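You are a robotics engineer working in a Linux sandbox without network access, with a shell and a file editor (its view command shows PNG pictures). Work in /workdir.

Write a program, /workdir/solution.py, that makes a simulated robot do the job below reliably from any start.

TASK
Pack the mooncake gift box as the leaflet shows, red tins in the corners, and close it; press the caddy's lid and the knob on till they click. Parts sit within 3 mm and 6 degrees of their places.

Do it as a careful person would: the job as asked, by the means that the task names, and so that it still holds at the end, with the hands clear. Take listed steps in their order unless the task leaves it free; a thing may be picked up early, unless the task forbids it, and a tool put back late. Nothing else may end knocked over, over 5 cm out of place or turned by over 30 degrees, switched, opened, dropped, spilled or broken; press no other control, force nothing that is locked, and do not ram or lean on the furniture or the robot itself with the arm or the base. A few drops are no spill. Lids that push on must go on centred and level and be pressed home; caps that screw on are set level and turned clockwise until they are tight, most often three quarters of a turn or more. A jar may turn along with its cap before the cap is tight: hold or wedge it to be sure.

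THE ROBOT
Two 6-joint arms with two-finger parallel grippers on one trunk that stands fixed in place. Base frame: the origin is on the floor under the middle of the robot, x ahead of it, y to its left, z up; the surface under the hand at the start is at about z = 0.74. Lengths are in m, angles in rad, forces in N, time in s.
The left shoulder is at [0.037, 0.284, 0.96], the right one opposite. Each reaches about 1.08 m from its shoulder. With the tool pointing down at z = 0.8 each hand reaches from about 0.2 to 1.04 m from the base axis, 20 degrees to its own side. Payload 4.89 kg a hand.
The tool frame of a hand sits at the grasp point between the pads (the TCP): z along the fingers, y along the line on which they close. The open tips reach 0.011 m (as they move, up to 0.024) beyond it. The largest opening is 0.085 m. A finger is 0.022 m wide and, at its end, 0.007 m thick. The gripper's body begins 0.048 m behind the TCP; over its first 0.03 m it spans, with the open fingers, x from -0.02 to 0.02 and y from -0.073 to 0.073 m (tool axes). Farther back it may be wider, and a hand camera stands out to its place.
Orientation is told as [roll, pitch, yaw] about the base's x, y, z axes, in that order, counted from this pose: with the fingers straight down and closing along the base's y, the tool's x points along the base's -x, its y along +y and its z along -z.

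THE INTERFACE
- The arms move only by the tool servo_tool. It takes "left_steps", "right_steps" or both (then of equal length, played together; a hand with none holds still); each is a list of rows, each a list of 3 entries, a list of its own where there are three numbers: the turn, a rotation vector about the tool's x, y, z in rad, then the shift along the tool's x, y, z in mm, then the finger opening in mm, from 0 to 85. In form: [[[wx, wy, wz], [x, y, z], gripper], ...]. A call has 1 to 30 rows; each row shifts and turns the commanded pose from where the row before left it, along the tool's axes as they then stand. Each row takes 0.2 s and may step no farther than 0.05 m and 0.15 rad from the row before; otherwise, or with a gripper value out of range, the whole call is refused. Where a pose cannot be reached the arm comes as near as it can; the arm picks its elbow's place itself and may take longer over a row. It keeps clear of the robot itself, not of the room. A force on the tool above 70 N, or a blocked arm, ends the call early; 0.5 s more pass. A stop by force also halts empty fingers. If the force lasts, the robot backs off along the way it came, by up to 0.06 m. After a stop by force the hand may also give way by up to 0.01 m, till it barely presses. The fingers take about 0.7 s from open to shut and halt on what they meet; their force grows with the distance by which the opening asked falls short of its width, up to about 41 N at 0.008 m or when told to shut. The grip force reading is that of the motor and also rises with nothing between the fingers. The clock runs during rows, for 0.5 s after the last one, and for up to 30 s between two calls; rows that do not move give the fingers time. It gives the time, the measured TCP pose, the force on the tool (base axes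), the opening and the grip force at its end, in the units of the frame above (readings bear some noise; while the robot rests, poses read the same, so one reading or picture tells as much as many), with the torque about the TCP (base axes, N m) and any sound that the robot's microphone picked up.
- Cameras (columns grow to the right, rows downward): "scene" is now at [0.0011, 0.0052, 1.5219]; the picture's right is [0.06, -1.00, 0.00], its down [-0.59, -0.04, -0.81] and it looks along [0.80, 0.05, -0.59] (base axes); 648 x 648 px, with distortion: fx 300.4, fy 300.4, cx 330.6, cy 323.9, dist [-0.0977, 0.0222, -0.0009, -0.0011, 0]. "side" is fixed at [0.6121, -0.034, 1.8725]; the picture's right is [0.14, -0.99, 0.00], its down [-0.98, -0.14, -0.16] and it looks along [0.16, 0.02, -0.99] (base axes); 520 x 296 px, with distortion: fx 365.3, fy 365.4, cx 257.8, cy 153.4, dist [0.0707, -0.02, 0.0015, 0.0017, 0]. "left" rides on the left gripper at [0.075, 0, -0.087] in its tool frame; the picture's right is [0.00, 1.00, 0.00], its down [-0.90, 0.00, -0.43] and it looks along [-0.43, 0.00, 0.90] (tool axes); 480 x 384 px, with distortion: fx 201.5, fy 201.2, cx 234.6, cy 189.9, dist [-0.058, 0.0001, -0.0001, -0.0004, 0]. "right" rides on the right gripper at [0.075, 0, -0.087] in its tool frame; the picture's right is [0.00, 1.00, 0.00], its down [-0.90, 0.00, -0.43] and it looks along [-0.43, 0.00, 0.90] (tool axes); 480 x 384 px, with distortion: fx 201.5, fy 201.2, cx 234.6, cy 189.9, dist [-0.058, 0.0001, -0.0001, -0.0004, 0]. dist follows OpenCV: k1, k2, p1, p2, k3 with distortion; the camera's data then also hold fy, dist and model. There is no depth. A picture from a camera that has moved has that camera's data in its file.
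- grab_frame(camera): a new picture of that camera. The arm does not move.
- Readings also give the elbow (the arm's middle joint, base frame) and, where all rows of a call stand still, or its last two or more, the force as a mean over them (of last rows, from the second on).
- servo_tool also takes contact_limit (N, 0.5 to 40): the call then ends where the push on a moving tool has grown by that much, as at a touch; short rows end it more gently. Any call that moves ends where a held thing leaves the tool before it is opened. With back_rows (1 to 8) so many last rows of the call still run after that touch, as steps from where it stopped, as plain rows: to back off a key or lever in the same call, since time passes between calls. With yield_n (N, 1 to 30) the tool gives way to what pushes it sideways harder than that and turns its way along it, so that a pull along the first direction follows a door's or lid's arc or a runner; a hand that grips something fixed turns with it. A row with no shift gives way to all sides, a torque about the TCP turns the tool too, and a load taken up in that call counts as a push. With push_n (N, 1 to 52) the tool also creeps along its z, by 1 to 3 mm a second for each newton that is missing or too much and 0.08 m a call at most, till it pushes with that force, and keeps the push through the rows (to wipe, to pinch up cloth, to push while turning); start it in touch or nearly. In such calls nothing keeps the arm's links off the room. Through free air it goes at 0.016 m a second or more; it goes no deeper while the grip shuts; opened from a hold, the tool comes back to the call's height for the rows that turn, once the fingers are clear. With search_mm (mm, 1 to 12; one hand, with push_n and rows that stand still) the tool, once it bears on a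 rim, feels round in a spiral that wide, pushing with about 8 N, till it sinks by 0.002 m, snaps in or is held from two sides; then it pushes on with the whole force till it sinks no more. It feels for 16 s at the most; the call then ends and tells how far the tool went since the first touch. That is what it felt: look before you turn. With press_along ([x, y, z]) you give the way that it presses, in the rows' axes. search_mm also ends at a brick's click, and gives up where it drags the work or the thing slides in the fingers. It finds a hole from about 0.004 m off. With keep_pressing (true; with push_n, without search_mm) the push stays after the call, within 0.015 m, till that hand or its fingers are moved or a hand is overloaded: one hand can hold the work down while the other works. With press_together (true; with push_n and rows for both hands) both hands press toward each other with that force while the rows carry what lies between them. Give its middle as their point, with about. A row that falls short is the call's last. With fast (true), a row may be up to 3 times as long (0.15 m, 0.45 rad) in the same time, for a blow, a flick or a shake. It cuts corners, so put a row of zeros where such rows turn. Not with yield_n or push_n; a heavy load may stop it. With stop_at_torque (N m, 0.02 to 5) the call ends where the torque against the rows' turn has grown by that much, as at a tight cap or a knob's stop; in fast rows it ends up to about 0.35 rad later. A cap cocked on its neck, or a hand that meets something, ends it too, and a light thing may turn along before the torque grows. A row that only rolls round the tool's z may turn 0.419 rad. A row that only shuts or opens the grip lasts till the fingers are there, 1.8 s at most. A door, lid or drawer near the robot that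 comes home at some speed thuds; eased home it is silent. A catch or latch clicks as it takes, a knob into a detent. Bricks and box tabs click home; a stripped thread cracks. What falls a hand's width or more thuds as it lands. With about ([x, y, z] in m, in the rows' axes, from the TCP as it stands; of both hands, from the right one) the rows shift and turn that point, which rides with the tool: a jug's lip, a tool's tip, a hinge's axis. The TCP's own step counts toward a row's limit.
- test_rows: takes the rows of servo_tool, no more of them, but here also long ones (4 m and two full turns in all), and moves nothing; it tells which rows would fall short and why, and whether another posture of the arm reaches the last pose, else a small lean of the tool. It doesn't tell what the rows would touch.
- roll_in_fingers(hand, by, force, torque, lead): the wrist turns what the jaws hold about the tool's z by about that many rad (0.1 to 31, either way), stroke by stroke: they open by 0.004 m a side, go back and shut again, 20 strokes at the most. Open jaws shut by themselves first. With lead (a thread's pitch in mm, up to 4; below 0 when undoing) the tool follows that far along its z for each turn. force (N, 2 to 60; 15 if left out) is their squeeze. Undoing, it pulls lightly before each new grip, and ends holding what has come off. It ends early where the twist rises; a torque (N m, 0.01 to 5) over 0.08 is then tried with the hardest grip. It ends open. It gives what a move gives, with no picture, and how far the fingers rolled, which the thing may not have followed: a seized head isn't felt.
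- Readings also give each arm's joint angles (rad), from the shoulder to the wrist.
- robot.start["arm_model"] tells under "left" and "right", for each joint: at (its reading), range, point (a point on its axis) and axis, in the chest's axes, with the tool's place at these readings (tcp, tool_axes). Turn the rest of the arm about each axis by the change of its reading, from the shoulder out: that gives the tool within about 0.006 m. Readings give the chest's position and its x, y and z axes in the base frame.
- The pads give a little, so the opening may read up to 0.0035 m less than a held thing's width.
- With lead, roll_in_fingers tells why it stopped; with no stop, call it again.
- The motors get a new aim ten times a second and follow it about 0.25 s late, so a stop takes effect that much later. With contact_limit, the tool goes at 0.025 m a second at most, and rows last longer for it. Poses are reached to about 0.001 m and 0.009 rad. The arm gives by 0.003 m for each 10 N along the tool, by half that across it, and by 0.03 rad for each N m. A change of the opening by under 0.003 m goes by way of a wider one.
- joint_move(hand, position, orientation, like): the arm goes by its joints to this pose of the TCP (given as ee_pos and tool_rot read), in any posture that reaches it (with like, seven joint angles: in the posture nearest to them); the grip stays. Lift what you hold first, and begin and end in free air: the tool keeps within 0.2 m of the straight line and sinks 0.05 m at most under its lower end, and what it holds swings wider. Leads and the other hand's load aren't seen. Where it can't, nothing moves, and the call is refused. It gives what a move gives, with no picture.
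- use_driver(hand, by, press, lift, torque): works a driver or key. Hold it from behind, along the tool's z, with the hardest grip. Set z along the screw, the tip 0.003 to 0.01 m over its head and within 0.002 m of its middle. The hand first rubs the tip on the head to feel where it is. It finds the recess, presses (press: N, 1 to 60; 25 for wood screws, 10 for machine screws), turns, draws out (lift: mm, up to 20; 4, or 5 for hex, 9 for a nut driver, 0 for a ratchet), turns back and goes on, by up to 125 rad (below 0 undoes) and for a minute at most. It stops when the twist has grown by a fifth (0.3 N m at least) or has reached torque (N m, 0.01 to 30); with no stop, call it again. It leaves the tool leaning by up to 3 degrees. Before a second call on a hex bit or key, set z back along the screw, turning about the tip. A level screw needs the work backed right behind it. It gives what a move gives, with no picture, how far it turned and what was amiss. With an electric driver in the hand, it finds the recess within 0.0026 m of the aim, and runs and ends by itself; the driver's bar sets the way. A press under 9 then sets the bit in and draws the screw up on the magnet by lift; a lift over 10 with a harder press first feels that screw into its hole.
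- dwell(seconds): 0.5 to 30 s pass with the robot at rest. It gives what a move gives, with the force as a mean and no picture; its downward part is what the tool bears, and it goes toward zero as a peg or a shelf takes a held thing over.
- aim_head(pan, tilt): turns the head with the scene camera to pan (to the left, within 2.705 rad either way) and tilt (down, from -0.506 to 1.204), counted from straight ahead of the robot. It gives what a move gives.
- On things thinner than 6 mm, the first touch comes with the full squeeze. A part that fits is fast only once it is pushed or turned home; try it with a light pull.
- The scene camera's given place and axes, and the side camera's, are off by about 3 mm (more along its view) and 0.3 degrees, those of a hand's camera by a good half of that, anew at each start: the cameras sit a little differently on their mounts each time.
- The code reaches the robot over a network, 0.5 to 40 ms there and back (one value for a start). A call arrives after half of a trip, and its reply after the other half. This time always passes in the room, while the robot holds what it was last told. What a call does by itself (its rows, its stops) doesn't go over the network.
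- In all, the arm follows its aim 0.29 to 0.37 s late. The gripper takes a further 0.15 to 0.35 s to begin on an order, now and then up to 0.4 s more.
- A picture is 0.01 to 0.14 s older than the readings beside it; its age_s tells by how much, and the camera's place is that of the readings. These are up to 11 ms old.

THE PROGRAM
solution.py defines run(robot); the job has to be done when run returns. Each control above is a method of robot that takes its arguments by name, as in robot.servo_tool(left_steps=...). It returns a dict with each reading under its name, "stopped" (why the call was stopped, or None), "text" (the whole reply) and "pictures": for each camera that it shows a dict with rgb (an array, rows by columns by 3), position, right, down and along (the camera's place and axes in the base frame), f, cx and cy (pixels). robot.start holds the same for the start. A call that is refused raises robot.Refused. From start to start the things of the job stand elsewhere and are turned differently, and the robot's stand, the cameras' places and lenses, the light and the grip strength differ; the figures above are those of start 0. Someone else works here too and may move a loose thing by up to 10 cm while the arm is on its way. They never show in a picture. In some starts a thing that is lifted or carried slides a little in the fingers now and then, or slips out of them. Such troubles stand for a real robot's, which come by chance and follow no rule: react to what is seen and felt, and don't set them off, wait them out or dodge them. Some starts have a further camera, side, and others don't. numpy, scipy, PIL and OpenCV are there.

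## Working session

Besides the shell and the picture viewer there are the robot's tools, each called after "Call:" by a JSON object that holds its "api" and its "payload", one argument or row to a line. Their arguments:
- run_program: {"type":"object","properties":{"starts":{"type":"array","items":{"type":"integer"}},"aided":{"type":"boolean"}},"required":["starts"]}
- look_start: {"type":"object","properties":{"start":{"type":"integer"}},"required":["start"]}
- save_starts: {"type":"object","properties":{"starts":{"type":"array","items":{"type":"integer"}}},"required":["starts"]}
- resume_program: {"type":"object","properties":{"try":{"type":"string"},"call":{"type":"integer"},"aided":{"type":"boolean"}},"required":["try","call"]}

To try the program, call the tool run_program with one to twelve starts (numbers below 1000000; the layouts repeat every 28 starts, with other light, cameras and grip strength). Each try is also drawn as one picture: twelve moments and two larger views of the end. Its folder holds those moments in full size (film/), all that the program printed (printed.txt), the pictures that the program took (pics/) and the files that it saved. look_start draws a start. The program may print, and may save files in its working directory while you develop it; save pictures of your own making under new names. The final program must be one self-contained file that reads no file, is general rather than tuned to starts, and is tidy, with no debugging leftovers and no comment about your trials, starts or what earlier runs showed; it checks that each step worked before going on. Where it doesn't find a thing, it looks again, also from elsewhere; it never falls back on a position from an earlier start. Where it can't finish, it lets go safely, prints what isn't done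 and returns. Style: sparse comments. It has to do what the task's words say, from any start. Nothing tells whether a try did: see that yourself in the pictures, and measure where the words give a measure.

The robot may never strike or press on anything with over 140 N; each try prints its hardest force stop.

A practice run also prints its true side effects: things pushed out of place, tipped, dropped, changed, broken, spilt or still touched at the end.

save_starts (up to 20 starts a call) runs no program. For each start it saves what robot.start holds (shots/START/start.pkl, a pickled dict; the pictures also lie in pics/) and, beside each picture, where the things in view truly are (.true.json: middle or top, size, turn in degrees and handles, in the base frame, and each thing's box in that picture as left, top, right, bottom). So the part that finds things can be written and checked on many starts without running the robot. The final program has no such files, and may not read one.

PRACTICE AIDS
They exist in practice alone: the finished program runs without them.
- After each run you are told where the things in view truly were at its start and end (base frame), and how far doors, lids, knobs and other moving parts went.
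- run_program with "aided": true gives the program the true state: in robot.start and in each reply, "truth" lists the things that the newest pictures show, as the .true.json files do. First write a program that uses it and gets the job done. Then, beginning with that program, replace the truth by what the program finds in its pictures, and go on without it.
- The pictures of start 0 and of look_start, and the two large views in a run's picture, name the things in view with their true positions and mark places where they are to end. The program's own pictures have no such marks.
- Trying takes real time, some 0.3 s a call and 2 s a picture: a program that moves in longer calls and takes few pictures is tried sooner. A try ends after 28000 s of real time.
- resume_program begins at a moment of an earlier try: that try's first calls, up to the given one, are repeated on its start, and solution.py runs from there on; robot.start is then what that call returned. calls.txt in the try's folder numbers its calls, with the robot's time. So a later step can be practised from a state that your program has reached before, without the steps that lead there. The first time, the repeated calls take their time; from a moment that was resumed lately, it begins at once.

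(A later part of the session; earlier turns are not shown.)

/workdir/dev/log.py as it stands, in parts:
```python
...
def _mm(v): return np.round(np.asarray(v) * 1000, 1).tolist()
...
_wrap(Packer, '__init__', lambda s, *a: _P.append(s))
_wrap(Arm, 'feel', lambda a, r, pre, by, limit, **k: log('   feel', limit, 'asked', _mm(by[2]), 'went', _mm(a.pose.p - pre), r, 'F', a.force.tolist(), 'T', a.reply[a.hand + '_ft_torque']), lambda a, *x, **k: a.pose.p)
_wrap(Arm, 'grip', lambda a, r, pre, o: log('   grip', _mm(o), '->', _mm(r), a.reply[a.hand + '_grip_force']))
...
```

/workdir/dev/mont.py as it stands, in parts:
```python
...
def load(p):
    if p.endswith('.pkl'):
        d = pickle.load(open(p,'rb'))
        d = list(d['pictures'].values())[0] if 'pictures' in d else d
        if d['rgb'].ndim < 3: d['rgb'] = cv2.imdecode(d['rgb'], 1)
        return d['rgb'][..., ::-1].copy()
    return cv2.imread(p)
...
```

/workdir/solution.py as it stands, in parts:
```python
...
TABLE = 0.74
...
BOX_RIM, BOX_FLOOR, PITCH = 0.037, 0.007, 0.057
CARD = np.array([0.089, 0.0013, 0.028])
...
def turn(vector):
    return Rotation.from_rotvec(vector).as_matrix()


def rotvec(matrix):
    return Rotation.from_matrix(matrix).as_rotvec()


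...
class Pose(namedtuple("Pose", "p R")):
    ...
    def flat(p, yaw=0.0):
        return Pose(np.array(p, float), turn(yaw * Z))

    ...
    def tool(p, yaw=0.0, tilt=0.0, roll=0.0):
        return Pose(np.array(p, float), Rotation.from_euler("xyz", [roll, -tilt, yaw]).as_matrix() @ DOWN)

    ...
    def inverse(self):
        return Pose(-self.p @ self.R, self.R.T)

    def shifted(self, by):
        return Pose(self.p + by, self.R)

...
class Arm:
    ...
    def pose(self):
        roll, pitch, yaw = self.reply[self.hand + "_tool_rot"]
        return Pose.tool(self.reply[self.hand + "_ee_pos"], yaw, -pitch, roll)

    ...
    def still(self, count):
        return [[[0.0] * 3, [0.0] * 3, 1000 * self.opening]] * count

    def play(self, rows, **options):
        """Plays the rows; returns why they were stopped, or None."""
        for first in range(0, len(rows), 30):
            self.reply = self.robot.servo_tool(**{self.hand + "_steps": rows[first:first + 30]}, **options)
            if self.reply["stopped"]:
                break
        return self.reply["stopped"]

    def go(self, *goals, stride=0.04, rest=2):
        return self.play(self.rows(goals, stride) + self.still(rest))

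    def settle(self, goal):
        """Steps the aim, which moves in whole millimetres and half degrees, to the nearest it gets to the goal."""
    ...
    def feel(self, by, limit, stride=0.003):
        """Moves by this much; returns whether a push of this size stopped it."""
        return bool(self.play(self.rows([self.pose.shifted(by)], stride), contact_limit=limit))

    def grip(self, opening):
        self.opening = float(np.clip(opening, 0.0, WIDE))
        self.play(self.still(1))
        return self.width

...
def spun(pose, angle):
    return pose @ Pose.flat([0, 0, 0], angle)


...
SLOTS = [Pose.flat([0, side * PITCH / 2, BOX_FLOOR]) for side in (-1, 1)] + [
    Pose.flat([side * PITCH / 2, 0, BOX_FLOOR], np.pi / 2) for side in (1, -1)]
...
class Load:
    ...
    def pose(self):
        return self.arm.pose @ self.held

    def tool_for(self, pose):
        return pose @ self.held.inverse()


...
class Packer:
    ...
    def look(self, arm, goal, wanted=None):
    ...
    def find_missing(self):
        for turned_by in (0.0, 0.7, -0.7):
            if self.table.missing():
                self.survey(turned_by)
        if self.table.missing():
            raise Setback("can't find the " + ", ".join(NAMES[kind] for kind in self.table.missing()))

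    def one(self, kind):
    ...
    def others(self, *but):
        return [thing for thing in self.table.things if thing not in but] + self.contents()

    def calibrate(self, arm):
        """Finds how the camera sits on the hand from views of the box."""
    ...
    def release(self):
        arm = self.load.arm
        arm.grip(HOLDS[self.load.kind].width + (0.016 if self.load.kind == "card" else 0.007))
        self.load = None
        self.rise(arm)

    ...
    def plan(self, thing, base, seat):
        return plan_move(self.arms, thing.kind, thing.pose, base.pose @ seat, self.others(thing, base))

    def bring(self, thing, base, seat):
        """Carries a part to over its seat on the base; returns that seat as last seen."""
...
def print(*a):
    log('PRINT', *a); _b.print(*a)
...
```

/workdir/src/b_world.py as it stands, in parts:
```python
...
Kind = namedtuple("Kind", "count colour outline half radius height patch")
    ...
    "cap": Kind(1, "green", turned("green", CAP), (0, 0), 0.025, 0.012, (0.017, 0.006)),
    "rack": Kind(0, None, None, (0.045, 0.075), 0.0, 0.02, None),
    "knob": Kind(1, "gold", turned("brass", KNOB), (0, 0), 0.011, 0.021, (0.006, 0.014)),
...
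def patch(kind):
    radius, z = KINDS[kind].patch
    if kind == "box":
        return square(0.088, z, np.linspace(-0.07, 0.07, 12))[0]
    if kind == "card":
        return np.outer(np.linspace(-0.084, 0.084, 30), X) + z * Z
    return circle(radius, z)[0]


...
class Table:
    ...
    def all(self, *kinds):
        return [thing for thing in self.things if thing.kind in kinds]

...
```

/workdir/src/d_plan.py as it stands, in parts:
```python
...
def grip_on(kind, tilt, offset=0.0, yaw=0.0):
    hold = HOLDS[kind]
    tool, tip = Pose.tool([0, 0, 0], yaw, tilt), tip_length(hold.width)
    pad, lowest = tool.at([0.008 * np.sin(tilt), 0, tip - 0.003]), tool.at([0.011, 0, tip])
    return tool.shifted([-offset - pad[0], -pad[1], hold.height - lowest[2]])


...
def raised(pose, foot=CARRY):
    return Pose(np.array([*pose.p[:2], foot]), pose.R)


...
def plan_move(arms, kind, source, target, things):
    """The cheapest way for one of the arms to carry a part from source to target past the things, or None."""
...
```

View /workdir/pics/m.png

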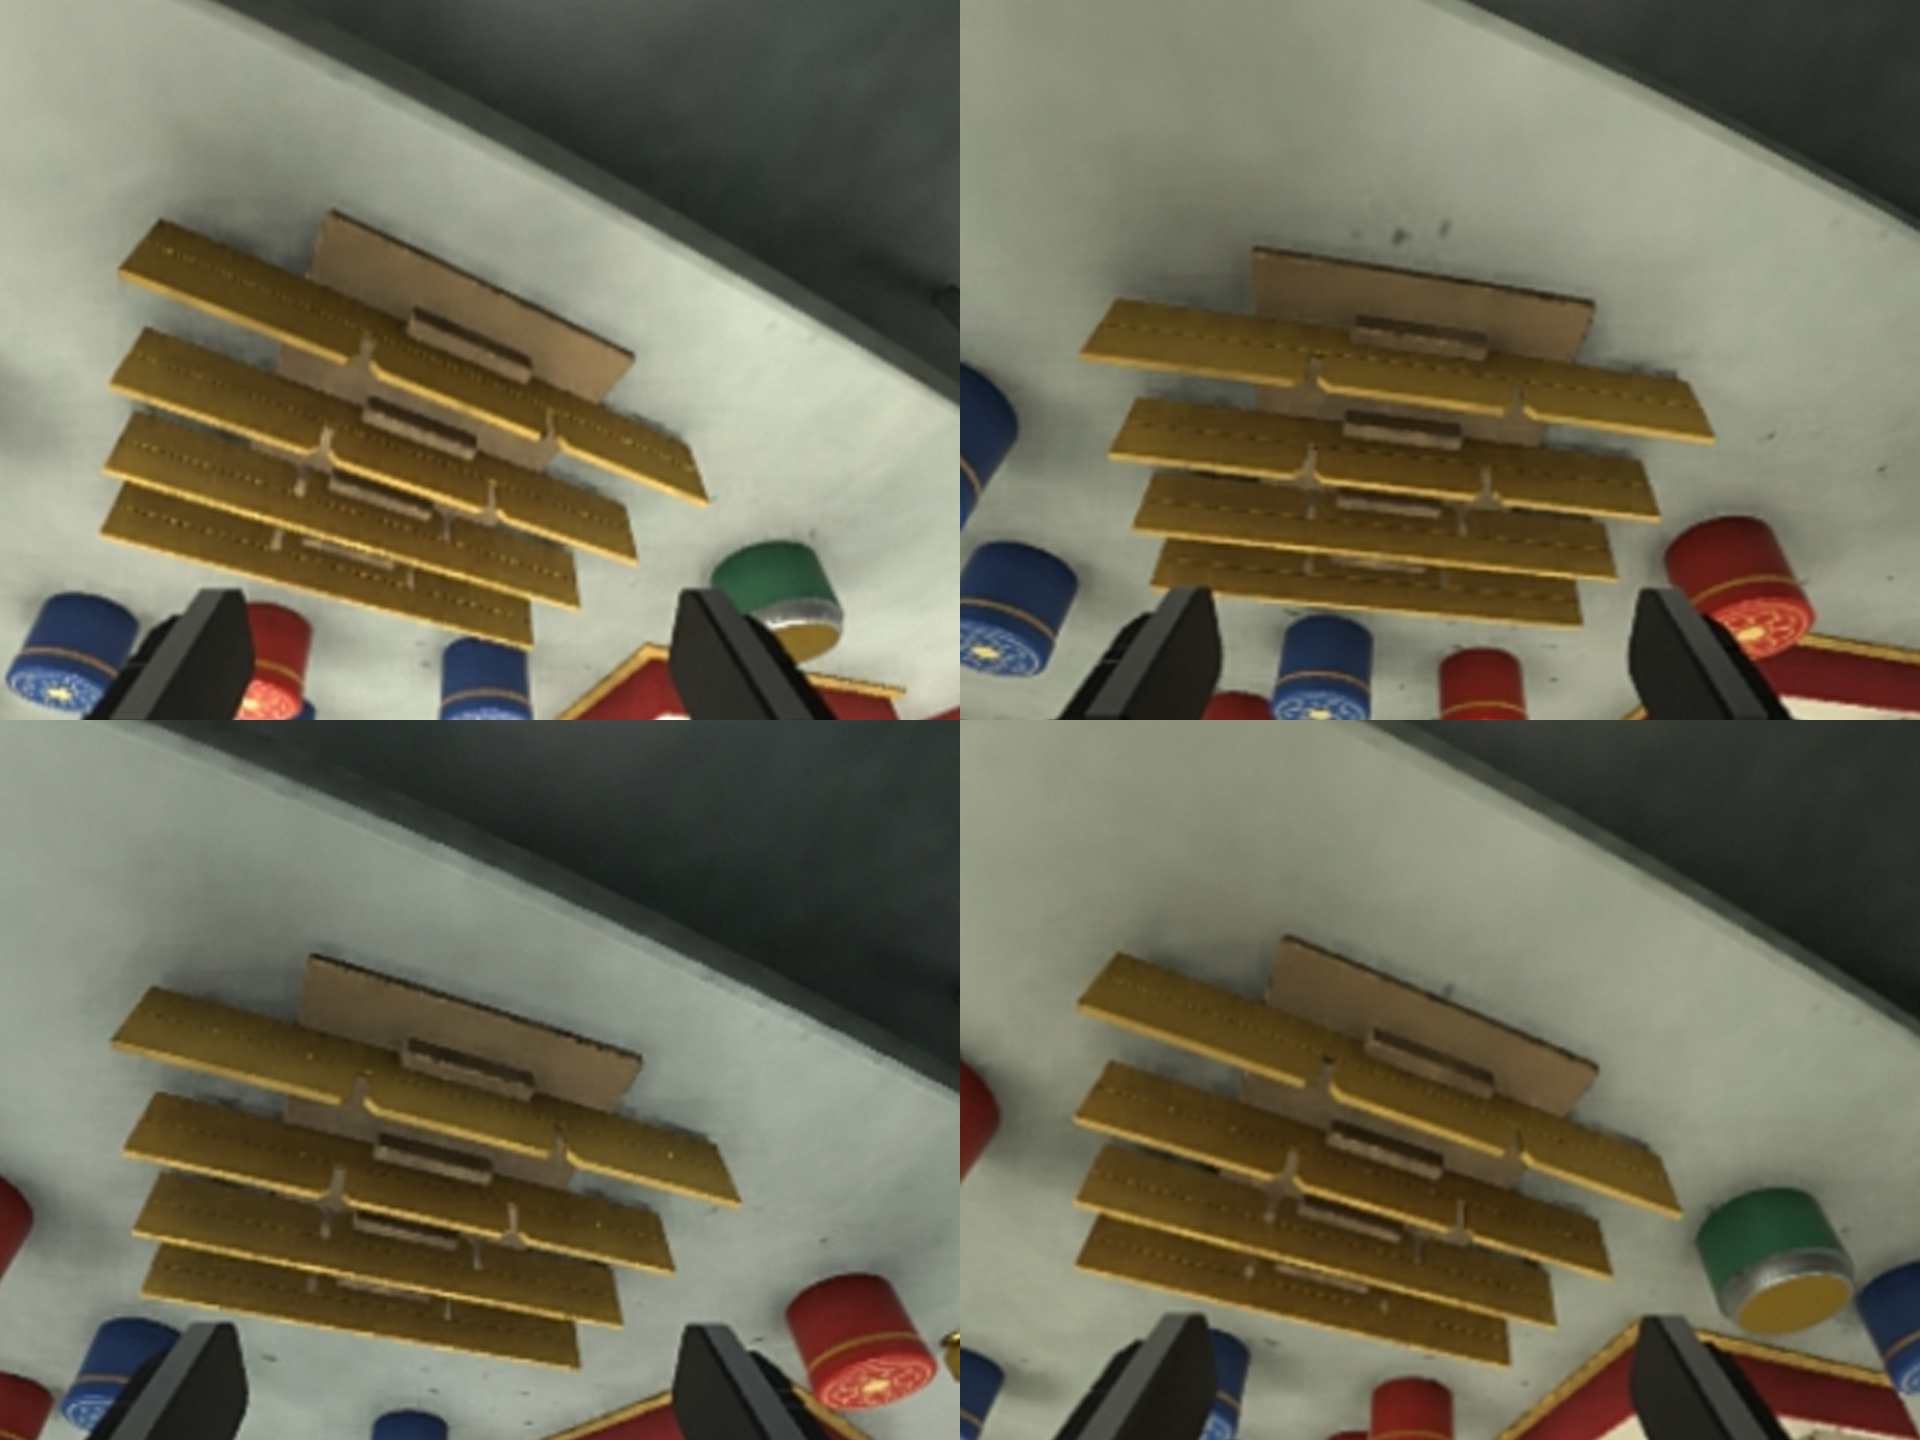

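```bash
cd /workdir; cat > dev/x1.py <<'E'

def run(robot):
    np.set_printoptions(suppress=True, linewidth=200, precision=2)
    a = Arm(robot, 'left')
    cmd = [a.pose]
    def to(goal, stride=0.04, rest=3, **k):
        rows = a.rows([goal], stride, start=cmd[0]) + a.still(rest)
        a.play(rows, **k); cmd[0] = goal
    def show(tag):
        m = a.pose
        print(tag, 'cmd', cmd[0].p * 1000, np.degrees(cmd[0].angles), 'meas', m.p * 1000, np.degrees(m.angles), 'err', (m.p - cmd[0].p) * 1000, np.degrees(rotvec(m.R @ cmd[0].R.T)))
    show('start')
    to(Pose.tool([0.85, 0.15, 0.95], 0.2)); show('far')
    for k in range(12):
        to(cmd[0].shifted(-0.002 * Z)); show('z2')
    for k in range(10):
        to(cmd[0].shifted(0.0003 * X)); show('x.3')
    for k in range(10):
        to(cmd[0].shifted(0.0003 * Y)); show('y.3')
    for k in range(10):
        to(spun(cmd[0], np.radians(0.15))); show('yaw')
    for k in range(4):
        to(cmd[0].shifted(-0.007 * Z), 0.003, 0, contact_limit=5); show('feel')
        to(cmd[0]); show('  rest')
    to(Pose.tool([0.9, 0.05, 0.93], -1.3, 0.3)); show('far')
    for k in range(12):
        to(cmd[0].shifted(-0.003 * Z)); show('z3')
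    for k in range(4):
        to(cmd[0]); show('  rest')
E
cat src/*.py dev/x1.py > solution.py
```

```text
(no output)
```

Call:
{"api": "run_program", "payload": {
  "starts": [3]
}}

```text
start 3: the program ran to its end; ended at 98 s after 68 calls; force stops 0; side effects: none; picture: runs/012_start3/film.png
truly, at the start (base frame, m): mooncake box base middle [0.88, 0.181, 0.758], turned 180.0 degrees; slotted card divider middle [0.653, -0.148, 0.759], turned -91.0 degrees; slotted card divider middle [0.689, -0.148, 0.759], turned -91.0 degrees; slotted card divider middle [0.725, -0.149, 0.759], turned -91.0 degrees; slotted card divider middle [0.761, -0.149, 0.759], turned -91.0 degrees; lotus mooncake tin middle [0.917, -0.029, 0.762], turned -127.0 degrees; lotus mooncake tin middle [0.87, -0.362, 0.762], turned 47.0 degrees; lotus mooncake tin middle [0.857, -0.119, 0.762], turned -22.0 degrees; lotus mooncake tin middle [0.94, -0.145, 0.762], turned 12.0 degrees; bean mooncake tin middle [0.676, 0.052, 0.762], turned -29.0 degrees; bean mooncake tin middle [0.771, -0.299, 0.762], turned -132.0 degrees; bean mooncake tin middle [0.997, -0.241, 0.762], turned 114.0 degrees; bean mooncake tin middle [0.975, -0.335, 0.762], turned -139.0 degrees; tea caddy middle [0.814, -0.009, 0.76], turned -108.0 degrees; mooncake box lid middle [0.886, 0.485, 0.771], turned 150.0 degrees; tea caddy lid middle [0.694, 0.287, 0.746], turned -65.0 degrees
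truly, at the end (base frame, m): mooncake box base middle [0.88, 0.181, 0.758], turned 180.0 degrees; slotted card divider middle [0.653, -0.148, 0.759], turned -91.0 degrees; slotted card divider middle [0.689, -0.148, 0.759], turned -91.0 degrees; slotted card divider middle [0.725, -0.149, 0.759], turned -91.0 degrees; slotted card divider middle [0.761, -0.149, 0.759], turned -91.0 degrees; lotus mooncake tin middle [0.917, -0.029, 0.762], turned -127.0 degrees; lotus mooncake tin middle [0.87, -0.362, 0.762], turned 47.0 degrees; lotus mooncake tin middle [0.857, -0.119, 0.762], turned -22.0 degrees; lotus mooncake tin middle [0.94, -0.145, 0.762], turned 12.0 degrees; bean mooncake tin middle [0.676, 0.052, 0.762], turned -29.0 degrees; bean mooncake tin middle [0.771, -0.299, 0.762], turned -132.0 degrees; bean mooncake tin middle [0.997, -0.241, 0.762], turned 114.0 degrees; bean mooncake tin middle [0.975, -0.335, 0.762], turned -139.0 degrees; tea caddy middle [0.814, -0.009, 0.76], turned -108.0 degrees; mooncake box lid middle [0.886, 0.485, 0.771], turned 150.0 degrees; tea caddy lid middle [0.694, 0.287, 0.746], turned -65.0 degrees
.17] err [0.7 0.4 0.8] [0.17 0.03 0.07]
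  rest cmd [853. 153. 898.] [ 9.96 -0.    0.  ] meas [853.6 153.3 897.8] [10.03 -0.    0.17] err [ 0.6  0.3 -0.2] [0.17 0.03 0.07]
far cmd [900.  50. 930.] [-74.48  17.19   0.  ] meas [900.3  49.8 930.4] [-74.6   17.19   0.11] err [ 0.3 -0.2  0.4] [ 0.03 -0.11 -0.08]
z3 cmd [900.  50. 927.] [-74.48  17.19   0.  ] meas [900.4  49.8 927.1] [-74.6   17.19   0.11] err [ 0.4 -0.2  0.1] [ 0.03 -0.11 -0.08]
z3 cmd [900.  50. 924.] [-74.48  17.19   0.  ] meas [900.2  49.9 924. ] [-74.6   17.19   0.11] err [ 0.2 -0.1  0. ] [ 0.03 -0.11 -0.08]
z3 cmd [900.  50. 921.] [-74.48  17.19   0.  ] meas [900.2  49.7 921. ] [-74.6   17.19   0.11] err [ 0.2 -0.3  0. ] [ 0.03 -0.11 -0.08]
z3 cmd [900.  50. 918.] [-74.48  17.19   0.  ] meas [900.3  49.8 918.4] [-74.6   17.19   0.11] err [ 0.3 -0.2  0.4] [ 0.03 -0.11 -0.08]
z3 cmd [900.  50. 915.] [-74.48  17.19   0.  ] meas [900.3  49.9 915.5] [-74.6   17.19   0.11] err [ 0.3 -0.1  0.5] [ 0.03 -0.11 -0.08]
z3 cmd [900.  50. 912.] [-74.48  17.19   0.  ] meas [900.3  49.9 912.4] [-74.6   17.19   0.11] err [ 0.3 -0.1  0.4] [ 0.03 -0.11 -0.08]
z3 cmd [900.  50. 909.] [-74.48  17.19   0.  ] meas [900.3  49.8 909.3] [-74.6   17.19   0.11] err [ 0.3 -0.2  0.3] [ 0.03 -0.11 -0.08]
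z3 cmd [900.  50. 906.] [-74.48  17.19   0.  ] meas [900.2  49.7 906. ] [-74.6   17.19   0.11] err [ 0.2 -0.3  0. ] [ 0.03 -0.11 -0.08]
z3 cmd [900.  50. 903.] [-74.48  17.19   0.  ] meas [900.4  49.8 903. ] [-74.6   17.19   0.11] err [ 0.4 -0.2  0. ] [ 0.03 -0.11 -0.08]
z3 cmd [900.  50. 900.] [-74.48  17.19   0.  ] meas [900.2  49.7 900.1] [-74.6   17.19   0.11] err [ 0.2 -0.3  0.1] [ 0.03 -0.11 -0.08]
z3 cmd [900.  50. 897.] [-74.48  17.19   0.  ] meas [900.2  49.7 897.1] [-74.6   17.19   0.11] err [ 0.2 -0.3  0.1] [ 0.03 -0.11 -0.08]
z3 cmd [900.  50. 894.] [-74.48  17.19   0.  ] meas [900.3  49.8 894.2] [-74.6   17.19   0.11] err [ 0.3 -0.2  0.2] [ 0.03 -0.11 -0.08]
  rest cmd [900.  50. 894.] [-74.48  17.19   0.  ] meas [900.3  49.8 894.2] [-74.6   17.19   0.11] err [ 0.3 -0.2  0.2] [ 0.03 -0.11 -0.08]
  rest cmd [900.  50. 894.] [-74.48  17.19   0.  ] meas [900.3  49.8 894.2] [-74.6   17.19   0.11] err [ 0.3 -0.2  0.2] [ 0.03 -0.11 -0.08]
  rest cmd [900.  50. 894.] [-74.48  17.19   0.  ] meas [900.3  49.8 894.2] [-74.6   17.19   0.11] err [ 0.3 -0.2  0.2] [ 0.03 -0.11 -0.08]
  rest cmd [900.  50. 894.] [-74.48  17.19   0.  ] meas [900.3  49.8 894.2] [-74.6   17.19   0.11] err [ 0.3 -0.2  0.2] [ 0.03 -0.11 -0.08]
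```

```bash
cd /workdir; head -52 runs/012_start3/printed.txt | cut -c1-170
```

```text
start cmd [ 526.7  191.9 1050.5] [ 0. -0.  0.] meas [ 526.7  191.9 1050.5] [ 0. -0.  0.] err [0. 0. 0.] [0. 0. 0.]
far cmd [850. 150. 950.] [11.46 -0.    0.  ] meas [849.  150.7 949.3] [11.52 -0.   -0.29] err [-1.   0.7 -0.7] [-0.28 -0.06  0.06]
z2 cmd [850. 150. 948.] [11.46 -0.    0.  ] meas [848.8 150.6 947.1] [11.52 -0.   -0.29] err [-1.2  0.6 -0.9] [-0.28 -0.06  0.06]
z2 cmd [850. 150. 946.] [11.46 -0.    0.  ] meas [849.3 150.5 945.5] [11.52 -0.   -0.29] err [-0.7  0.5 -0.5] [-0.28 -0.06  0.06]
z2 cmd [850. 150. 944.] [11.46 -0.    0.  ] meas [849.1 150.6 943.4] [11.52 -0.   -0.29] err [-0.9  0.6 -0.6] [-0.28 -0.06  0.06]
z2 cmd [850. 150. 942.] [11.46 -0.    0.  ] meas [850.1 150.7 941.4] [11.52 -0.   -0.29] err [ 0.1  0.7 -0.6] [-0.28 -0.06  0.06]
z2 cmd [850. 150. 940.] [11.46 -0.    0.  ] meas [850.  150.6 939.5] [11.52 -0.   -0.29] err [ 0.   0.6 -0.5] [-0.28 -0.06  0.06]
z2 cmd [850. 150. 938.] [11.46 -0.    0.  ] meas [850.1 150.5 937.7] [11.52 -0.   -0.29] err [ 0.1  0.5 -0.3] [-0.28 -0.06  0.06]
z2 cmd [850. 150. 936.] [11.46 -0.    0.  ] meas [850.3 150.6 935.6] [11.52 -0.   -0.29] err [ 0.3  0.6 -0.4] [-0.28 -0.06  0.06]
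z2 cmd [850. 150. 934.] [11.46 -0.    0.  ] meas [849.9 150.5 933.7] [11.52 -0.   -0.29] err [-0.1  0.5 -0.3] [-0.28 -0.06  0.06]
z2 cmd [850. 150. 932.] [11.46 -0.    0.  ] meas [850.2 150.4 931.7] [11.52 -0.   -0.29] err [ 0.2  0.4 -0.3] [-0.28 -0.06  0.06]
z2 cmd [850. 150. 930.] [11.46 -0.    0.  ] meas [850.  150.2 929.6] [11.52 -0.   -0.29] err [ 0.   0.2 -0.4] [-0.28 -0.06  0.06]
z2 cmd [850. 150. 928.] [11.46 -0.    0.  ] meas [849.8 150.3 927.7] [11.52 -0.   -0.29] err [-0.2  0.3 -0.3] [-0.28 -0.06  0.06]
z2 cmd [850. 150. 926.] [11.46 -0.    0.  ] meas [850.1 150.2 925.9] [11.52 -0.   -0.29] err [ 0.1  0.2 -0.1] [-0.28 -0.06  0.06]
x.3 cmd [850.3 150.  926. ] [11.46 -0.    0.  ] meas [850.1 150.2 925.9] [11.52 -0.   -0.29] err [-0.2  0.2 -0.1] [-0.28 -0.06  0.06]
x.3 cmd [850.6 150.  926. ] [11.46 -0.    0.  ] meas [850.1 150.2 925.9] [11.52 -0.   -0.29] err [-0.5  0.2 -0.1] [-0.28 -0.06  0.06]
x.3 cmd [850.9 150.  926. ] [11.46 -0.    0.  ] meas [851.1 150.4 925.8] [11.52 -0.   -0.29] err [ 0.2  0.4 -0.2] [-0.28 -0.06  0.06]
x.3 cmd [851.2 150.  926. ] [11.46 -0.    0.  ] meas [851.1 150.4 925.8] [11.52 -0.   -0.29] err [-0.1  0.4 -0.2] [-0.28 -0.06  0.06]
x.3 cmd [851.5 150.  926. ] [11.46 -0.    0.  ] meas [851.1 150.4 925.8] [11.52 -0.   -0.29] err [-0.4  0.4 -0.2] [-0.28 -0.06  0.06]
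x.3 cmd [851.8 150.  926. ] [11.46 -0.    0.  ] meas [851.1 150.4 925.8] [11.52 -0.   -0.29] err [-0.7  0.4 -0.2] [-0.28 -0.06  0.06]
x.3 cmd [852.1 150.  926. ] [11.46 -0.    0.  ] meas [852.3 149.4 925.6] [11.52 -0.   -0.29] err [ 0.2 -0.6 -0.4] [-0.28 -0.06  0.06]
x.3 cmd [852.4 150.  926. ] [11.46 -0.    0.  ] meas [852.3 149.4 925.5] [11.52 -0.   -0.29] err [-0.1 -0.6 -0.5] [-0.28 -0.06  0.06]
x.3 cmd [852.7 150.  926. ] [11.46 -0.    0.  ] meas [853.1 149.4 925.7] [11.52 -0.   -0.29] err [ 0.4 -0.6 -0.3] [-0.28 -0.06  0.06]
x.3 cmd [853. 150. 926.] [11.46 -0.    0.  ] meas [853.2 149.3 925.7] [11.52 -0.   -0.29] err [ 0.2 -0.7 -0.3] [-0.28 -0.06  0.06]
y.3 cmd [853.  150.3 926. ] [11.46 -0.    0.  ] meas [853.2 149.3 925.7] [11.52 -0.   -0.29] err [ 0.2 -1.  -0.3] [-0.28 -0.06  0.06]
y.3 cmd [853.  150.6 926. ] [11.46 -0.    0.  ] meas [852.9 150.5 925.9] [11.52 -0.   -0.29] err [-0.1 -0.1 -0.1] [-0.28 -0.06  0.06]
y.3 cmd [853.  150.9 926. ] [11.46 -0.    0.  ] meas [852.9 150.5 925.8] [11.52 -0.   -0.29] err [-0.1 -0.4 -0.2] [-0.28 -0.06  0.06]
y.3 cmd [853.  151.2 926. ] [11.46 -0.    0.  ] meas [852.9 150.5 925.8] [11.52 -0.   -0.29] err [-0.1 -0.7 -0.2] [-0.28 -0.06  0.06]
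y.3 cmd [853.  151.5 926. ] [11.46 -0.    0.  ] meas [852.9 151.4 926. ] [11.52 -0.   -0.29] err [-0.1 -0.1  0. ] [-0.28 -0.06  0.06]
y.3 cmd [853.  151.8 926. ] [11.46 -0.    0.  ] meas [852.9 151.4 925.9] [11.52 -0.   -0.29] err [-0.1 -0.4 -0.1] [-0.28 -0.06  0.06]
y.3 cmd [853.  152.1 926. ] [11.46 -0.    0.  ] meas [852.9 151.4 925.9] [11.52 -0.   -0.29] err [-0.1 -0.7 -0.1] [-0.28 -0.06  0.06]
y.3 cmd [853.  152.4 926. ] [11.46 -0.    0.  ] meas [853.  152.5 925.6] [11.52 -0.   -0.29] err [ 0.   0.1 -0.4] [-0.28 -0.06  0.06]
y.3 cmd [853.  152.7 926. ] [11.46 -0.    0.  ] meas [853.  152.5 925.6] [11.52 -0.   -0.29] err [ 0.  -0.2 -0.4] [-0.28 -0.06  0.06]
y.3 cmd [853. 153. 926.] [11.46 -0.    0.  ] meas [853.  152.5 925.6] [11.52 -0.   -0.29] err [ 0.  -0.5 -0.4] [-0.28 -0.06  0.06]
yaw cmd [853. 153. 926.] [11.31 -0.    0.  ] meas [853.7 153.6 925.6] [11.52 -0.   -0.29] err [ 0.7  0.6 -0.4] [-0.28 -0.06  0.21]
yaw cmd [853. 153. 926.] [11.16 -0.    0.  ] meas [853.8 152.5 925.6] [11.   -0.   -0.29] err [ 0.8 -0.5 -0.4] [-0.28 -0.06 -0.16]
yaw cmd [853. 153. 926.] [11.01 -0.    0.  ] meas [853.8 152.5 925.7] [11.   -0.   -0.29] err [ 0.8 -0.5 -0.3] [-0.28 -0.05 -0.01]
yaw cmd [853. 153. 926.] [10.86 -0.    0.  ] meas [853.8 152.5 925.7] [11.   -0.   -0.29] err [ 0.8 -0.5 -0.3] [-0.28 -0.05  0.14]
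yaw cmd [853. 153. 926.] [10.71 -0.    0.  ] meas [853.8 152.5 925.7] [11.   -0.   -0.29] err [ 0.8 -0.5 -0.3] [-0.28 -0.05  0.29]
yaw cmd [853. 153. 926.] [10.56 -0.    0.  ] meas [853.8 152.4 925.7] [10.49 -0.    0.17] err [ 0.8 -0.6 -0.3] [ 0.17  0.03 -0.07]
yaw cmd [853. 153. 926.] [10.41 -0.    0.  ] meas [853.8 152.4 925.7] [10.49 -0.    0.17] err [ 0.8 -0.6 -0.3] [0.17 0.03 0.08]
yaw cmd [853. 153. 926.] [10.26 -0.    0.  ] meas [853.8 152.4 925.7] [10.49 -0.    0.17] err [ 0.8 -0.6 -0.3] [0.17 0.03 0.23]
yaw cmd [853. 153. 926.] [10.11 -0.    0.  ] meas [853.7 152.4 925.7] [10.03 -0.    0.17] err [ 0.7 -0.6 -0.3] [ 0.17  0.03 -0.08]
yaw cmd [853. 153. 926.] [ 9.96 -0.    0.  ] meas [853.7 152.3 925.7] [10.03 -0.    0.17] err [ 0.7 -0.7 -0.3] [0.17 0.03 0.07]
feel cmd [853. 153. 919.] [ 9.96 -0.    0.  ] meas [853.9 152.3 919.3] [10.03 -0.    0.17] err [ 0.9 -0.7  0.3] [0.17 0.03 0.07]
  rest cmd [853. 153. 919.] [ 9.96 -0.    0.  ] meas [853.8 152.3 919.4] [10.03 -0.    0.17] err [ 0.8 -0.7  0.4] [0.17 0.03 0.07]
feel cmd [853. 153. 912.] [ 9.96 -0.    0.  ] meas [853.8 153.4 911.5] [10.03 -0.    0.29] err [ 0.8  0.4 -0.5] [0.28 0.05 0.07]
  rest cmd [853. 153. 912.] [ 9.96 -0.    0.  ] meas [853.9 153.3 911.7] [10.03 -0.    0.17] err [ 0.9  0.3 -0.3] [0.17 0.03 0.07]
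feel cmd [853. 153. 905.] [ 9.96 -0.    0.  ] meas [853.8 153.4 905.1] [10.03 -0.    0.17] err [0.8 0.4 0.1] [0.17 0.03 0.07]
  rest cmd [853. 153. 905.] [ 9.96 -0.    0.  ] meas [853.7 153.4 905.2] [10.03 -0.    0.17] err [0.7 0.4 0.2] [0.17 0.03 0.07]
feel cmd [853. 153. 898.] [ 9.96 -0.    0.  ] meas [853.7 153.4 898.8] [10.03 -0.    0.17] err [0.7 0.4 0.8] [0.17 0.03 0.07]
  rest cmd [853. 153. 898.] [ 9.96 -0.    0.  ] meas [853.6 153.3 897.8] [10.03 -0.    0.17] err [ 0.6  0.3 -0.2] [0.17 0.03 0.07]
```

```bash
cd /workdir; python - <<'E'
import re
p='src/d_plan.py'; s=open(p).read()
s=s.replace('''    if kind == "card":
        return [(0.0, grip_on(kind, tilt)), (0.35, grip_on(kind, tilt, offset=PITCH))]
''','')
open(p,'w').write(s)
p='src/b_world.py'; s=open(p).read()
s=s.replace('"rack": Kind(0, None, None, (0.045, 0.075), 0.0, 0.02, None)','"rack": Kind(0, None, None, (0.045, 0.075), 0.0, 0.008, None)')
open(p,'w').write(s)
E
cat > dev/x2.py <<'E'

def run(robot):
    P = Packer(robot)
    P.find_missing()
    cards = P.table.all('card'); card = min(cards, key=lambda c: c.pose.p[0])
    arm = P.plan(card, P.one('box'), SLOTS[0]).arm
    P.calibrate(arm)
    P.arms_all = P.arms
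    P.plan = lambda thing, base, seat: plan_move([arm], thing.kind, thing.pose, base.pose @ seat, P.others(thing, base))
    P.bring(card, P.one('box'), SLOTS[0])
    slot = spun(SLOTS[0], P.load.plan.last_turn)
    nominal = P.load.plan.grip.inverse()
    def seat():
        return P.one('box').pose @ slot
    def see():
        P.look(arm, P.load.tool_for(raised(seat())), P.one('box'))
    def level():
        s = seat() @ Pose.flat([0, 0.014, 0])
        g = P.load.tool_for(s)
        arm.go(g.shifted(0.05 * Z)); arm.feel(-0.03 * Z, 9, 0.003)
        z = arm.pose.p[2] - g.p[2]
        print('     levelled at', round(z * 1000, 1))
        p = P.load.pose
        P.load.held = arm.pose.inverse() @ Pose.flat([*p.p[:2], TABLE + BOX_RIM], p.yaw)
        see()
    def t_feel(limit):
        return lambda goal: arm.feel(-0.035 * Z, limit)
    def t_yield(goal):
        arm.play(arm.rows([arm.pose.shifted(-0.035 * Z)], 0.002), yield_n=1, contact_limit=15)
    def t_plain(goal):
        arm.play(arm.rows([arm.pose.shifted(-0.010 * Z)], 0.001) + arm.still(3))
        print('     mid', _mm(arm.pose.p[2] - goal.p[2]), arm.force, arm.reply[arm.hand + '_ft_torque'])
        arm.feel(-0.026 * Z, 8)
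    techs = {'f5': t_feel(5), 'f15': t_feel(15), 'yield': t_yield, 'plain': t_plain}
    offs = [(0, 0, 0), (0, 1.2, 0), (0, -2, 0), (0, 0, 15), (1.6, 0, 0), (0, 1, -12), (-2.5, 0, 0)]
    for dx, dy, dw in offs:
        for name, tech in techs.items():
            s = seat(); b0 = P.one('box').pose; h0 = P.load.held
            goal = P.load.tool_for(s @ Pose.flat([dx / 1000, dy / 1000, 0], dw / 1000))
            arm.go(goal.shifted(0.04 * Z), goal.shifted(0.033 * Z)); arm.settle(goal.shifted(0.033 * Z))
            e = s.inverse() @ P.load.pose
            tech(goal)
            left = arm.pose.p[2] - goal.p[2]; e1 = s.inverse() @ P.load.pose
            F, T = arm.force, arm.reply[arm.hand + '_ft_torque']
            arm.go(arm.pose.shifted((0.04 - left) * Z), stride=0.01)
            see()
            d = h0.inverse() @ P.load.held; b = b0.inverse() @ P.one('box').pose
            print(name, (dx, dy, dw), 'start', _mm(e.p[:2]), _mm(e.yaw), 'end', _mm(e1.p[:2]), _mm(e1.yaw), 'LEFT', _mm(left), 'F', F, 'T', T, 'inhand', _mm(d.p[:2]), _mm(d.yaw), 'box', _mm(b.p[:2]), _mm(b.yaw))
            if left > 0.002 and (abs(d.p[0]) > 0.0005 or left < 0.026): level()
E
cat src/*.py dev/log.py dev/x2.py > solution.py; python -m py_compile solution.py
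```

```text
(no output)
```

Call:
{"api": "run_program", "payload": {
  "starts": [3,4]
}}

```text
start 3: the program crashed; ended at 117 s after 58 calls; force stops 0; side effects: mc divider0 is still touched; picture: runs/013_start3/film.png
truly, at the start (base frame, m): mooncake box base middle [0.88, 0.181, 0.758], turned 180.0 degrees; slotted card divider middle [0.653, -0.148, 0.759], turned -91.0 degrees; slotted card divider middle [0.689, -0.148, 0.759], turned -91.0 degrees; slotted card divider middle [0.725, -0.149, 0.759], turned -91.0 degrees; slotted card divider middle [0.761, -0.149, 0.759], turned -91.0 degrees; lotus mooncake tin middle [0.917, -0.029, 0.762], turned -127.0 degrees; lotus mooncake tin middle [0.87, -0.362, 0.762], turned 47.0 degrees; lotus mooncake tin middle [0.857, -0.119, 0.762], turned -22.0 degrees; lotus mooncake tin middle [0.94, -0.145, 0.762], turned 12.0 degrees; bean mooncake tin middle [0.676, 0.052, 0.762], turned -29.0 degrees; bean mooncake tin middle [0.771, -0.299, 0.762], turned -132.0 degrees; bean mooncake tin middle [0.997, -0.241, 0.762], turned 114.0 degrees; bean mooncake tin middle [0.975, -0.335, 0.762], turned -139.0 degrees; tea caddy middle [0.814, -0.009, 0.76], turned -108.0 degrees; mooncake box lid middle [0.886, 0.485, 0.771], turned 150.0 degrees; tea caddy lid middle [0.694, 0.287, 0.746], turned -65.0 degrees
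truly, at the end (base frame, m): mooncake box base middle [0.881, 0.181, 0.758], turned 180.0 degrees; slotted card divider middle [0.88, 0.167, 0.791], turned 0.0 degrees; slotted card divider middle [0.689, -0.148, 0.759], turned -91.0 degrees; slotted card divider middle [0.725, -0.149, 0.759], turned -91.0 degrees; slotted card divider middle [0.761, -0.149, 0.759], turned -91.0 degrees; lotus mooncake tin middle [0.917, -0.029, 0.762], turned -127.0 degrees; lotus mooncake tin middle [0.87, -0.362, 0.762], turned 47.0 degrees; lotus mooncake tin middle [0.857, -0.119, 0.762], turned -22.0 degrees; lotus mooncake tin middle [0.94, -0.145, 0.762], turned 12.0 degrees; bean mooncake tin middle [0.676, 0.052, 0.762], turned -29.0 degrees; bean mooncake tin middle [0.771, -0.299, 0.762], turned -132.0 degrees; bean mooncake tin middle [0.997, -0.241, 0.762], turned 114.0 degrees; bean mooncake tin middle [0.975, -0.335, 0.762], turned -139.0 degrees; tea caddy middle [0.814, -0.009, 0.76], turned -108.0 degrees; mooncake box lid middle [0.886, 0.485, 0.771], turned 150.0 degrees; tea caddy lid middle [0.694, 0.287, 0.746], turned -65.0 degrees
f5 (0, 0, 0) start [-0.4, 0.2] 0.5 end [0.2, 1.1] 0.5 LEFT 0.1 F [1.2 0.7 0.7] T [0.01, -0.01, 0.02] inhand [-0.0, 0.0] 0.4 box [0.2, 0.5] 0.2
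f15 (0, 0, 0) start [0.5, 0.1] 0.7 end [1.2, -0.2] 0.7 LEFT 14.2 F [ 0.  -0.5 -0.3] T [-0.03, -0.02, 0.0] inhand [1.5, -0.1] 0.3 box [1.5, -0.2] 1.2
Traceback (most recent call last):
  File "solution.py", line 1139, in run
    if left > 0.002 and (abs(d.p[0]) > 0.0005 or left < 0.026): level()
                                                                ~~~~~^^
  File "solution.py", line 1110, in level
    arm.go(g.shifted(0.05 * Z)); arm.feel(-0.03 * Z, 9, 0.003)
                                 ~~~~~~~~^^^^^^^^^^^^^^^^^^^^^
  File "solution.py", line 1055, in new
    if after: after(self, r, pre, *a, **k)
              ~~~~~^^^^^^^^^^^^^^^^^^^^^^^
TypeError: <lambda>() takes 5 positional arguments but 6 were given

start 4: the program crashed; ended at 182 s after 102 calls; force stops 0; side effects: mc divider0 is still touched; picture: runs/013_start4/film.png
truly, at the start (base frame, m): 
truly, at the end (base frame, m): mooncake box base middle [0.913, -0.045, 0.758], turned 5.0 degrees; slotted card divider middle [0.917, -0.058, 0.782], turned -174.0 degrees; slotted card divider middle [0.688, -0.27, 0.759], turned -87.0 degrees; slotted card divider middle [0.724, -0.268, 0.759], turned -87.0 degrees; slotted card divider middle [0.76, -0.266, 0.759], turned -87.0 degrees; lotus mooncake tin middle [0.894, -0.225, 0.762], turned -92.0 degrees; lotus mooncake tin middle [0.84, -0.3, 0.762], turned 171.0 degrees; lotus mooncake tin middle [0.973, -0.34, 0.762], turned 16.0 degrees; lotus mooncake tin middle [1.026, -0.524, 0.762], turned 83.0 degrees; bean mooncake tin middle [0.765, -0.438, 0.762], turned -175.0 degrees; bean mooncake tin middle [0.775, -0.571, 0.762], turned 57.0 degrees; bean mooncake tin middle [1.094, -0.379, 0.762], turned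 -131.0 degrees; bean mooncake tin middle [0.929, -0.487, 0.762], turned 91.0 degrees; tea caddy middle [0.66, 0.114, 0.76], turned -175.0 degrees; mooncake box lid middle [0.924, 0.202, 0.771], turned -100.0 degrees; tea caddy lid middle [0.723, -0.116, 0.746], turned 126.0 degrees
f5 (0, 0, 0) start [0.0, 0.1] -1.2 end [0.1, 0.4] -1.2 LEFT 0.1 F [-0.4 -0.3  2.5] T [-0.02, 0.03, -0.01] inhand [-0.1, -0.0] -0.7 box [0.1, 0.7] 0.6
f15 (0, 0, 0) start [-0.6, -0.4] -2.1 end [-0.1, 0.6] -2.3 LEFT -0.0 F [ 0.7 -0.6  1.9] T [0.06, -0.28, -0.03] inhand [-0.1, 0.0] 0.5 box [-0.1, 0.7] -1.1
yield (0, 0, 0) start [-0.3, -0.3] 0.9 end [0.1, -0.7] 0.9 LEFT -0.2 F [-0.9 -0.9  4. ] T [0.0, -0.1, -0.01] inhand [0.1, -0.1] -1.4 box [0.1, -0.1] -0.7
     mid 22.6 [-0.1  0.5 -0.1] [0.0, 0.02, 0.03]
plain (0, 0, 0) start [0.3, -0.0] 0.2 end [0.5, 0.3] 0.4 LEFT -0.2 F [-0.9 -0.5  6.6] T [-0.05, 0.25, -0.05] inhand [-0.2, 0.0] -0.1 box [0.8, 1.0] 0.7
f5 (0, 1.2, 0) start [-0.1, 1.8] -0.4 end [-0.6, 0.7] 0.4 LEFT 28.5 F [ 0.6 -0.5  0.6] T [-0.04, 0.02, 0.05] inhand [0.0, 0.0] 0.5 box [0.0, 0.3] -0.1
f15 (0, 1.2, 0) start [-0.1, 1.3] 0.2 end [-0.2, 1.1] -1.8 LEFT -0.1 F [2.1 0.9 4.5] T [-0.05, 0.3, -0.04] inhand [-0.1, -0.0] -0.7 box [0.2, 1.6] -0.2
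yield (0, 1.2, 0) start [0.6, 1.4] -0.4 end [1.0, 1.1] 4.6 LEFT 27.8 F [ 0.2 -0.2  0. ] T [0.02, 0.0, 0.0] inhand [-1.9, -0.1] -2.6 box [2.0, 0.7] -4.4
Traceback (most recent call last):
  File "solution.py", line 1139, in run
    if left > 0.002 and (abs(d.p[0]) > 0.0005 or left < 0.026): level()
                                                                ~~~~~^^
  File "solution.py", line 1110, in level
    arm.go(g.shifted(0.05 * Z)); arm.feel(-0.03 * Z, 9, 0.003)
                                 ~~~~~~~~^^^^^^^^^^^^^^^^^^^^^
  File "solution.py", line 1055, in new
    if after: after(self, r, pre, *a, **k)
              ~~~~~^^^^^^^^^^^^^^^^^^^^^^^
TypeError: <lambda>() takes 5 positional arguments but 6 were given
```

```bash
cd /workdir; sed -i 's/lambda a, r, pre, by, limit, \*\*k:/lambda a, r, pre, by, limit, *x, **k:/' dev/log.py
cat > dev/x2.py <<'E'

def run(robot):
    P = Packer(robot)
    P.find_missing()
    cards = sorted(P.table.all('card'), key=lambda c: c.pose.p[0])
    plans = [P.plan(c, P.one('box'), s) for c, s in zip(cards, SLOTS)]
    for a in {p.arm for p in plans[:3]}: P.calibrate(a)
    def rocked(s, pitch, along, height):
        corner = -CARD[0] * X
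        return s @ Pose(corner + [along, 0, height], turn(-pitch * Y)) @ Pose.flat(-corner)
    def see():
        P.look(arm, P.load.tool_for(raised(seat())), P.one('box'))
    def level():
        s = seat() @ Pose.flat([0, 0.014, 0])
        g = P.load.tool_for(s)
        arm.go(g.shifted(0.05 * Z)); arm.feel(-0.03 * Z, 9, 0.003)
        z = arm.pose.p[2] - g.p[2]
        print('     levelled at', round(z * 1000, 1))
        p = P.load.pose
        P.load.held = arm.pose.inverse() @ Pose.flat([*p.p[:2], TABLE + BOX_RIM], p.yaw)
        see()
    def trial(dx, dy, dw, keep=False):
        s = seat(); b0 = P.one('box').pose; h0 = P.load.held
        t = s @ Pose.flat([dx / 1000, dy / 1000, 0], dw / 1000)
        path = [P.load.tool_for(rocked(t, *k)) for k in [(0.07, 0.0015, 0.034), (0.07, 0.0015, 0.024), (0.07, -0.002, 0.024), (0, -0.002, 0.022), (0, -0.001, 0.016), (0, -0.001, -0.003)]]
        arm.go(path[0].shifted(0.006 * Z), path[0]); arm.settle(path[0])
        e = rocked(s, 0.07, 0.0015, 0.034).inverse() @ P.load.pose
        arm.play(arm.rows(path[1:], 0.002, 0.02), contact_limit=14)
        e1 = s.inverse() @ P.load.pose; left = e1.p[2]
        F, T = arm.force, arm.reply[arm.hand + '_ft_torque']
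        if keep and left < 0.002:
            print('kept', _mm(left)); return True
        arm.go(arm.pose.shifted((0.04 - left) * Z), stride=0.01)
        see()
        d = h0.inverse() @ P.load.held; b = s.inverse() @ seat()
        print((dx, dy, dw), 'start', _mm(e.p[:2]), _mm(e.yaw), 'end', _mm(e1.p[:2]), _mm(e1.yaw), 'LEFT', _mm(left), 'F', F, 'T', T, 'inhand', _mm(d.p[:2]), _mm(d.yaw), 'box', _mm(b.p[:2]), _mm(b.yaw))
        if left > 0.002 and (abs(d.p[0]) > 0.0005 or left < 0.026): level()
    offs = [(0, 0, 0), (0, 1.2, 0), (0, -1.2, 0), (0, -2, 0), (0, 0, 12), (0, 0, -18), (1.5, 0, 0), (-1.5, 0, 0), (0, 1, -10), (1, -1, -8), (-1, 1, 8), (2.2, 0, 0), (-2.2, 0, 0)]
    for k in range(3):
        P.bring(cards[k], P.one('box'), SLOTS[k]); arm = P.load.arm
        slot = spun(SLOTS[k], P.load.plan.last_turn)
        seat = lambda: P.one('box').pose @ slot
        print('card', k, arm.hand, P.load.plan.grip.angles)
        if k != 1:
            for o in offs: trial(*o)
        for _ in range(3):
            if trial(0, 0, 0, True): break
        P.release(); P.packed.append(('card', SLOTS[k]))
E
cat src/*.py dev/log.py dev/x2.py > solution.py; python -m py_compile solution.py
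```

```text
(no output)
```

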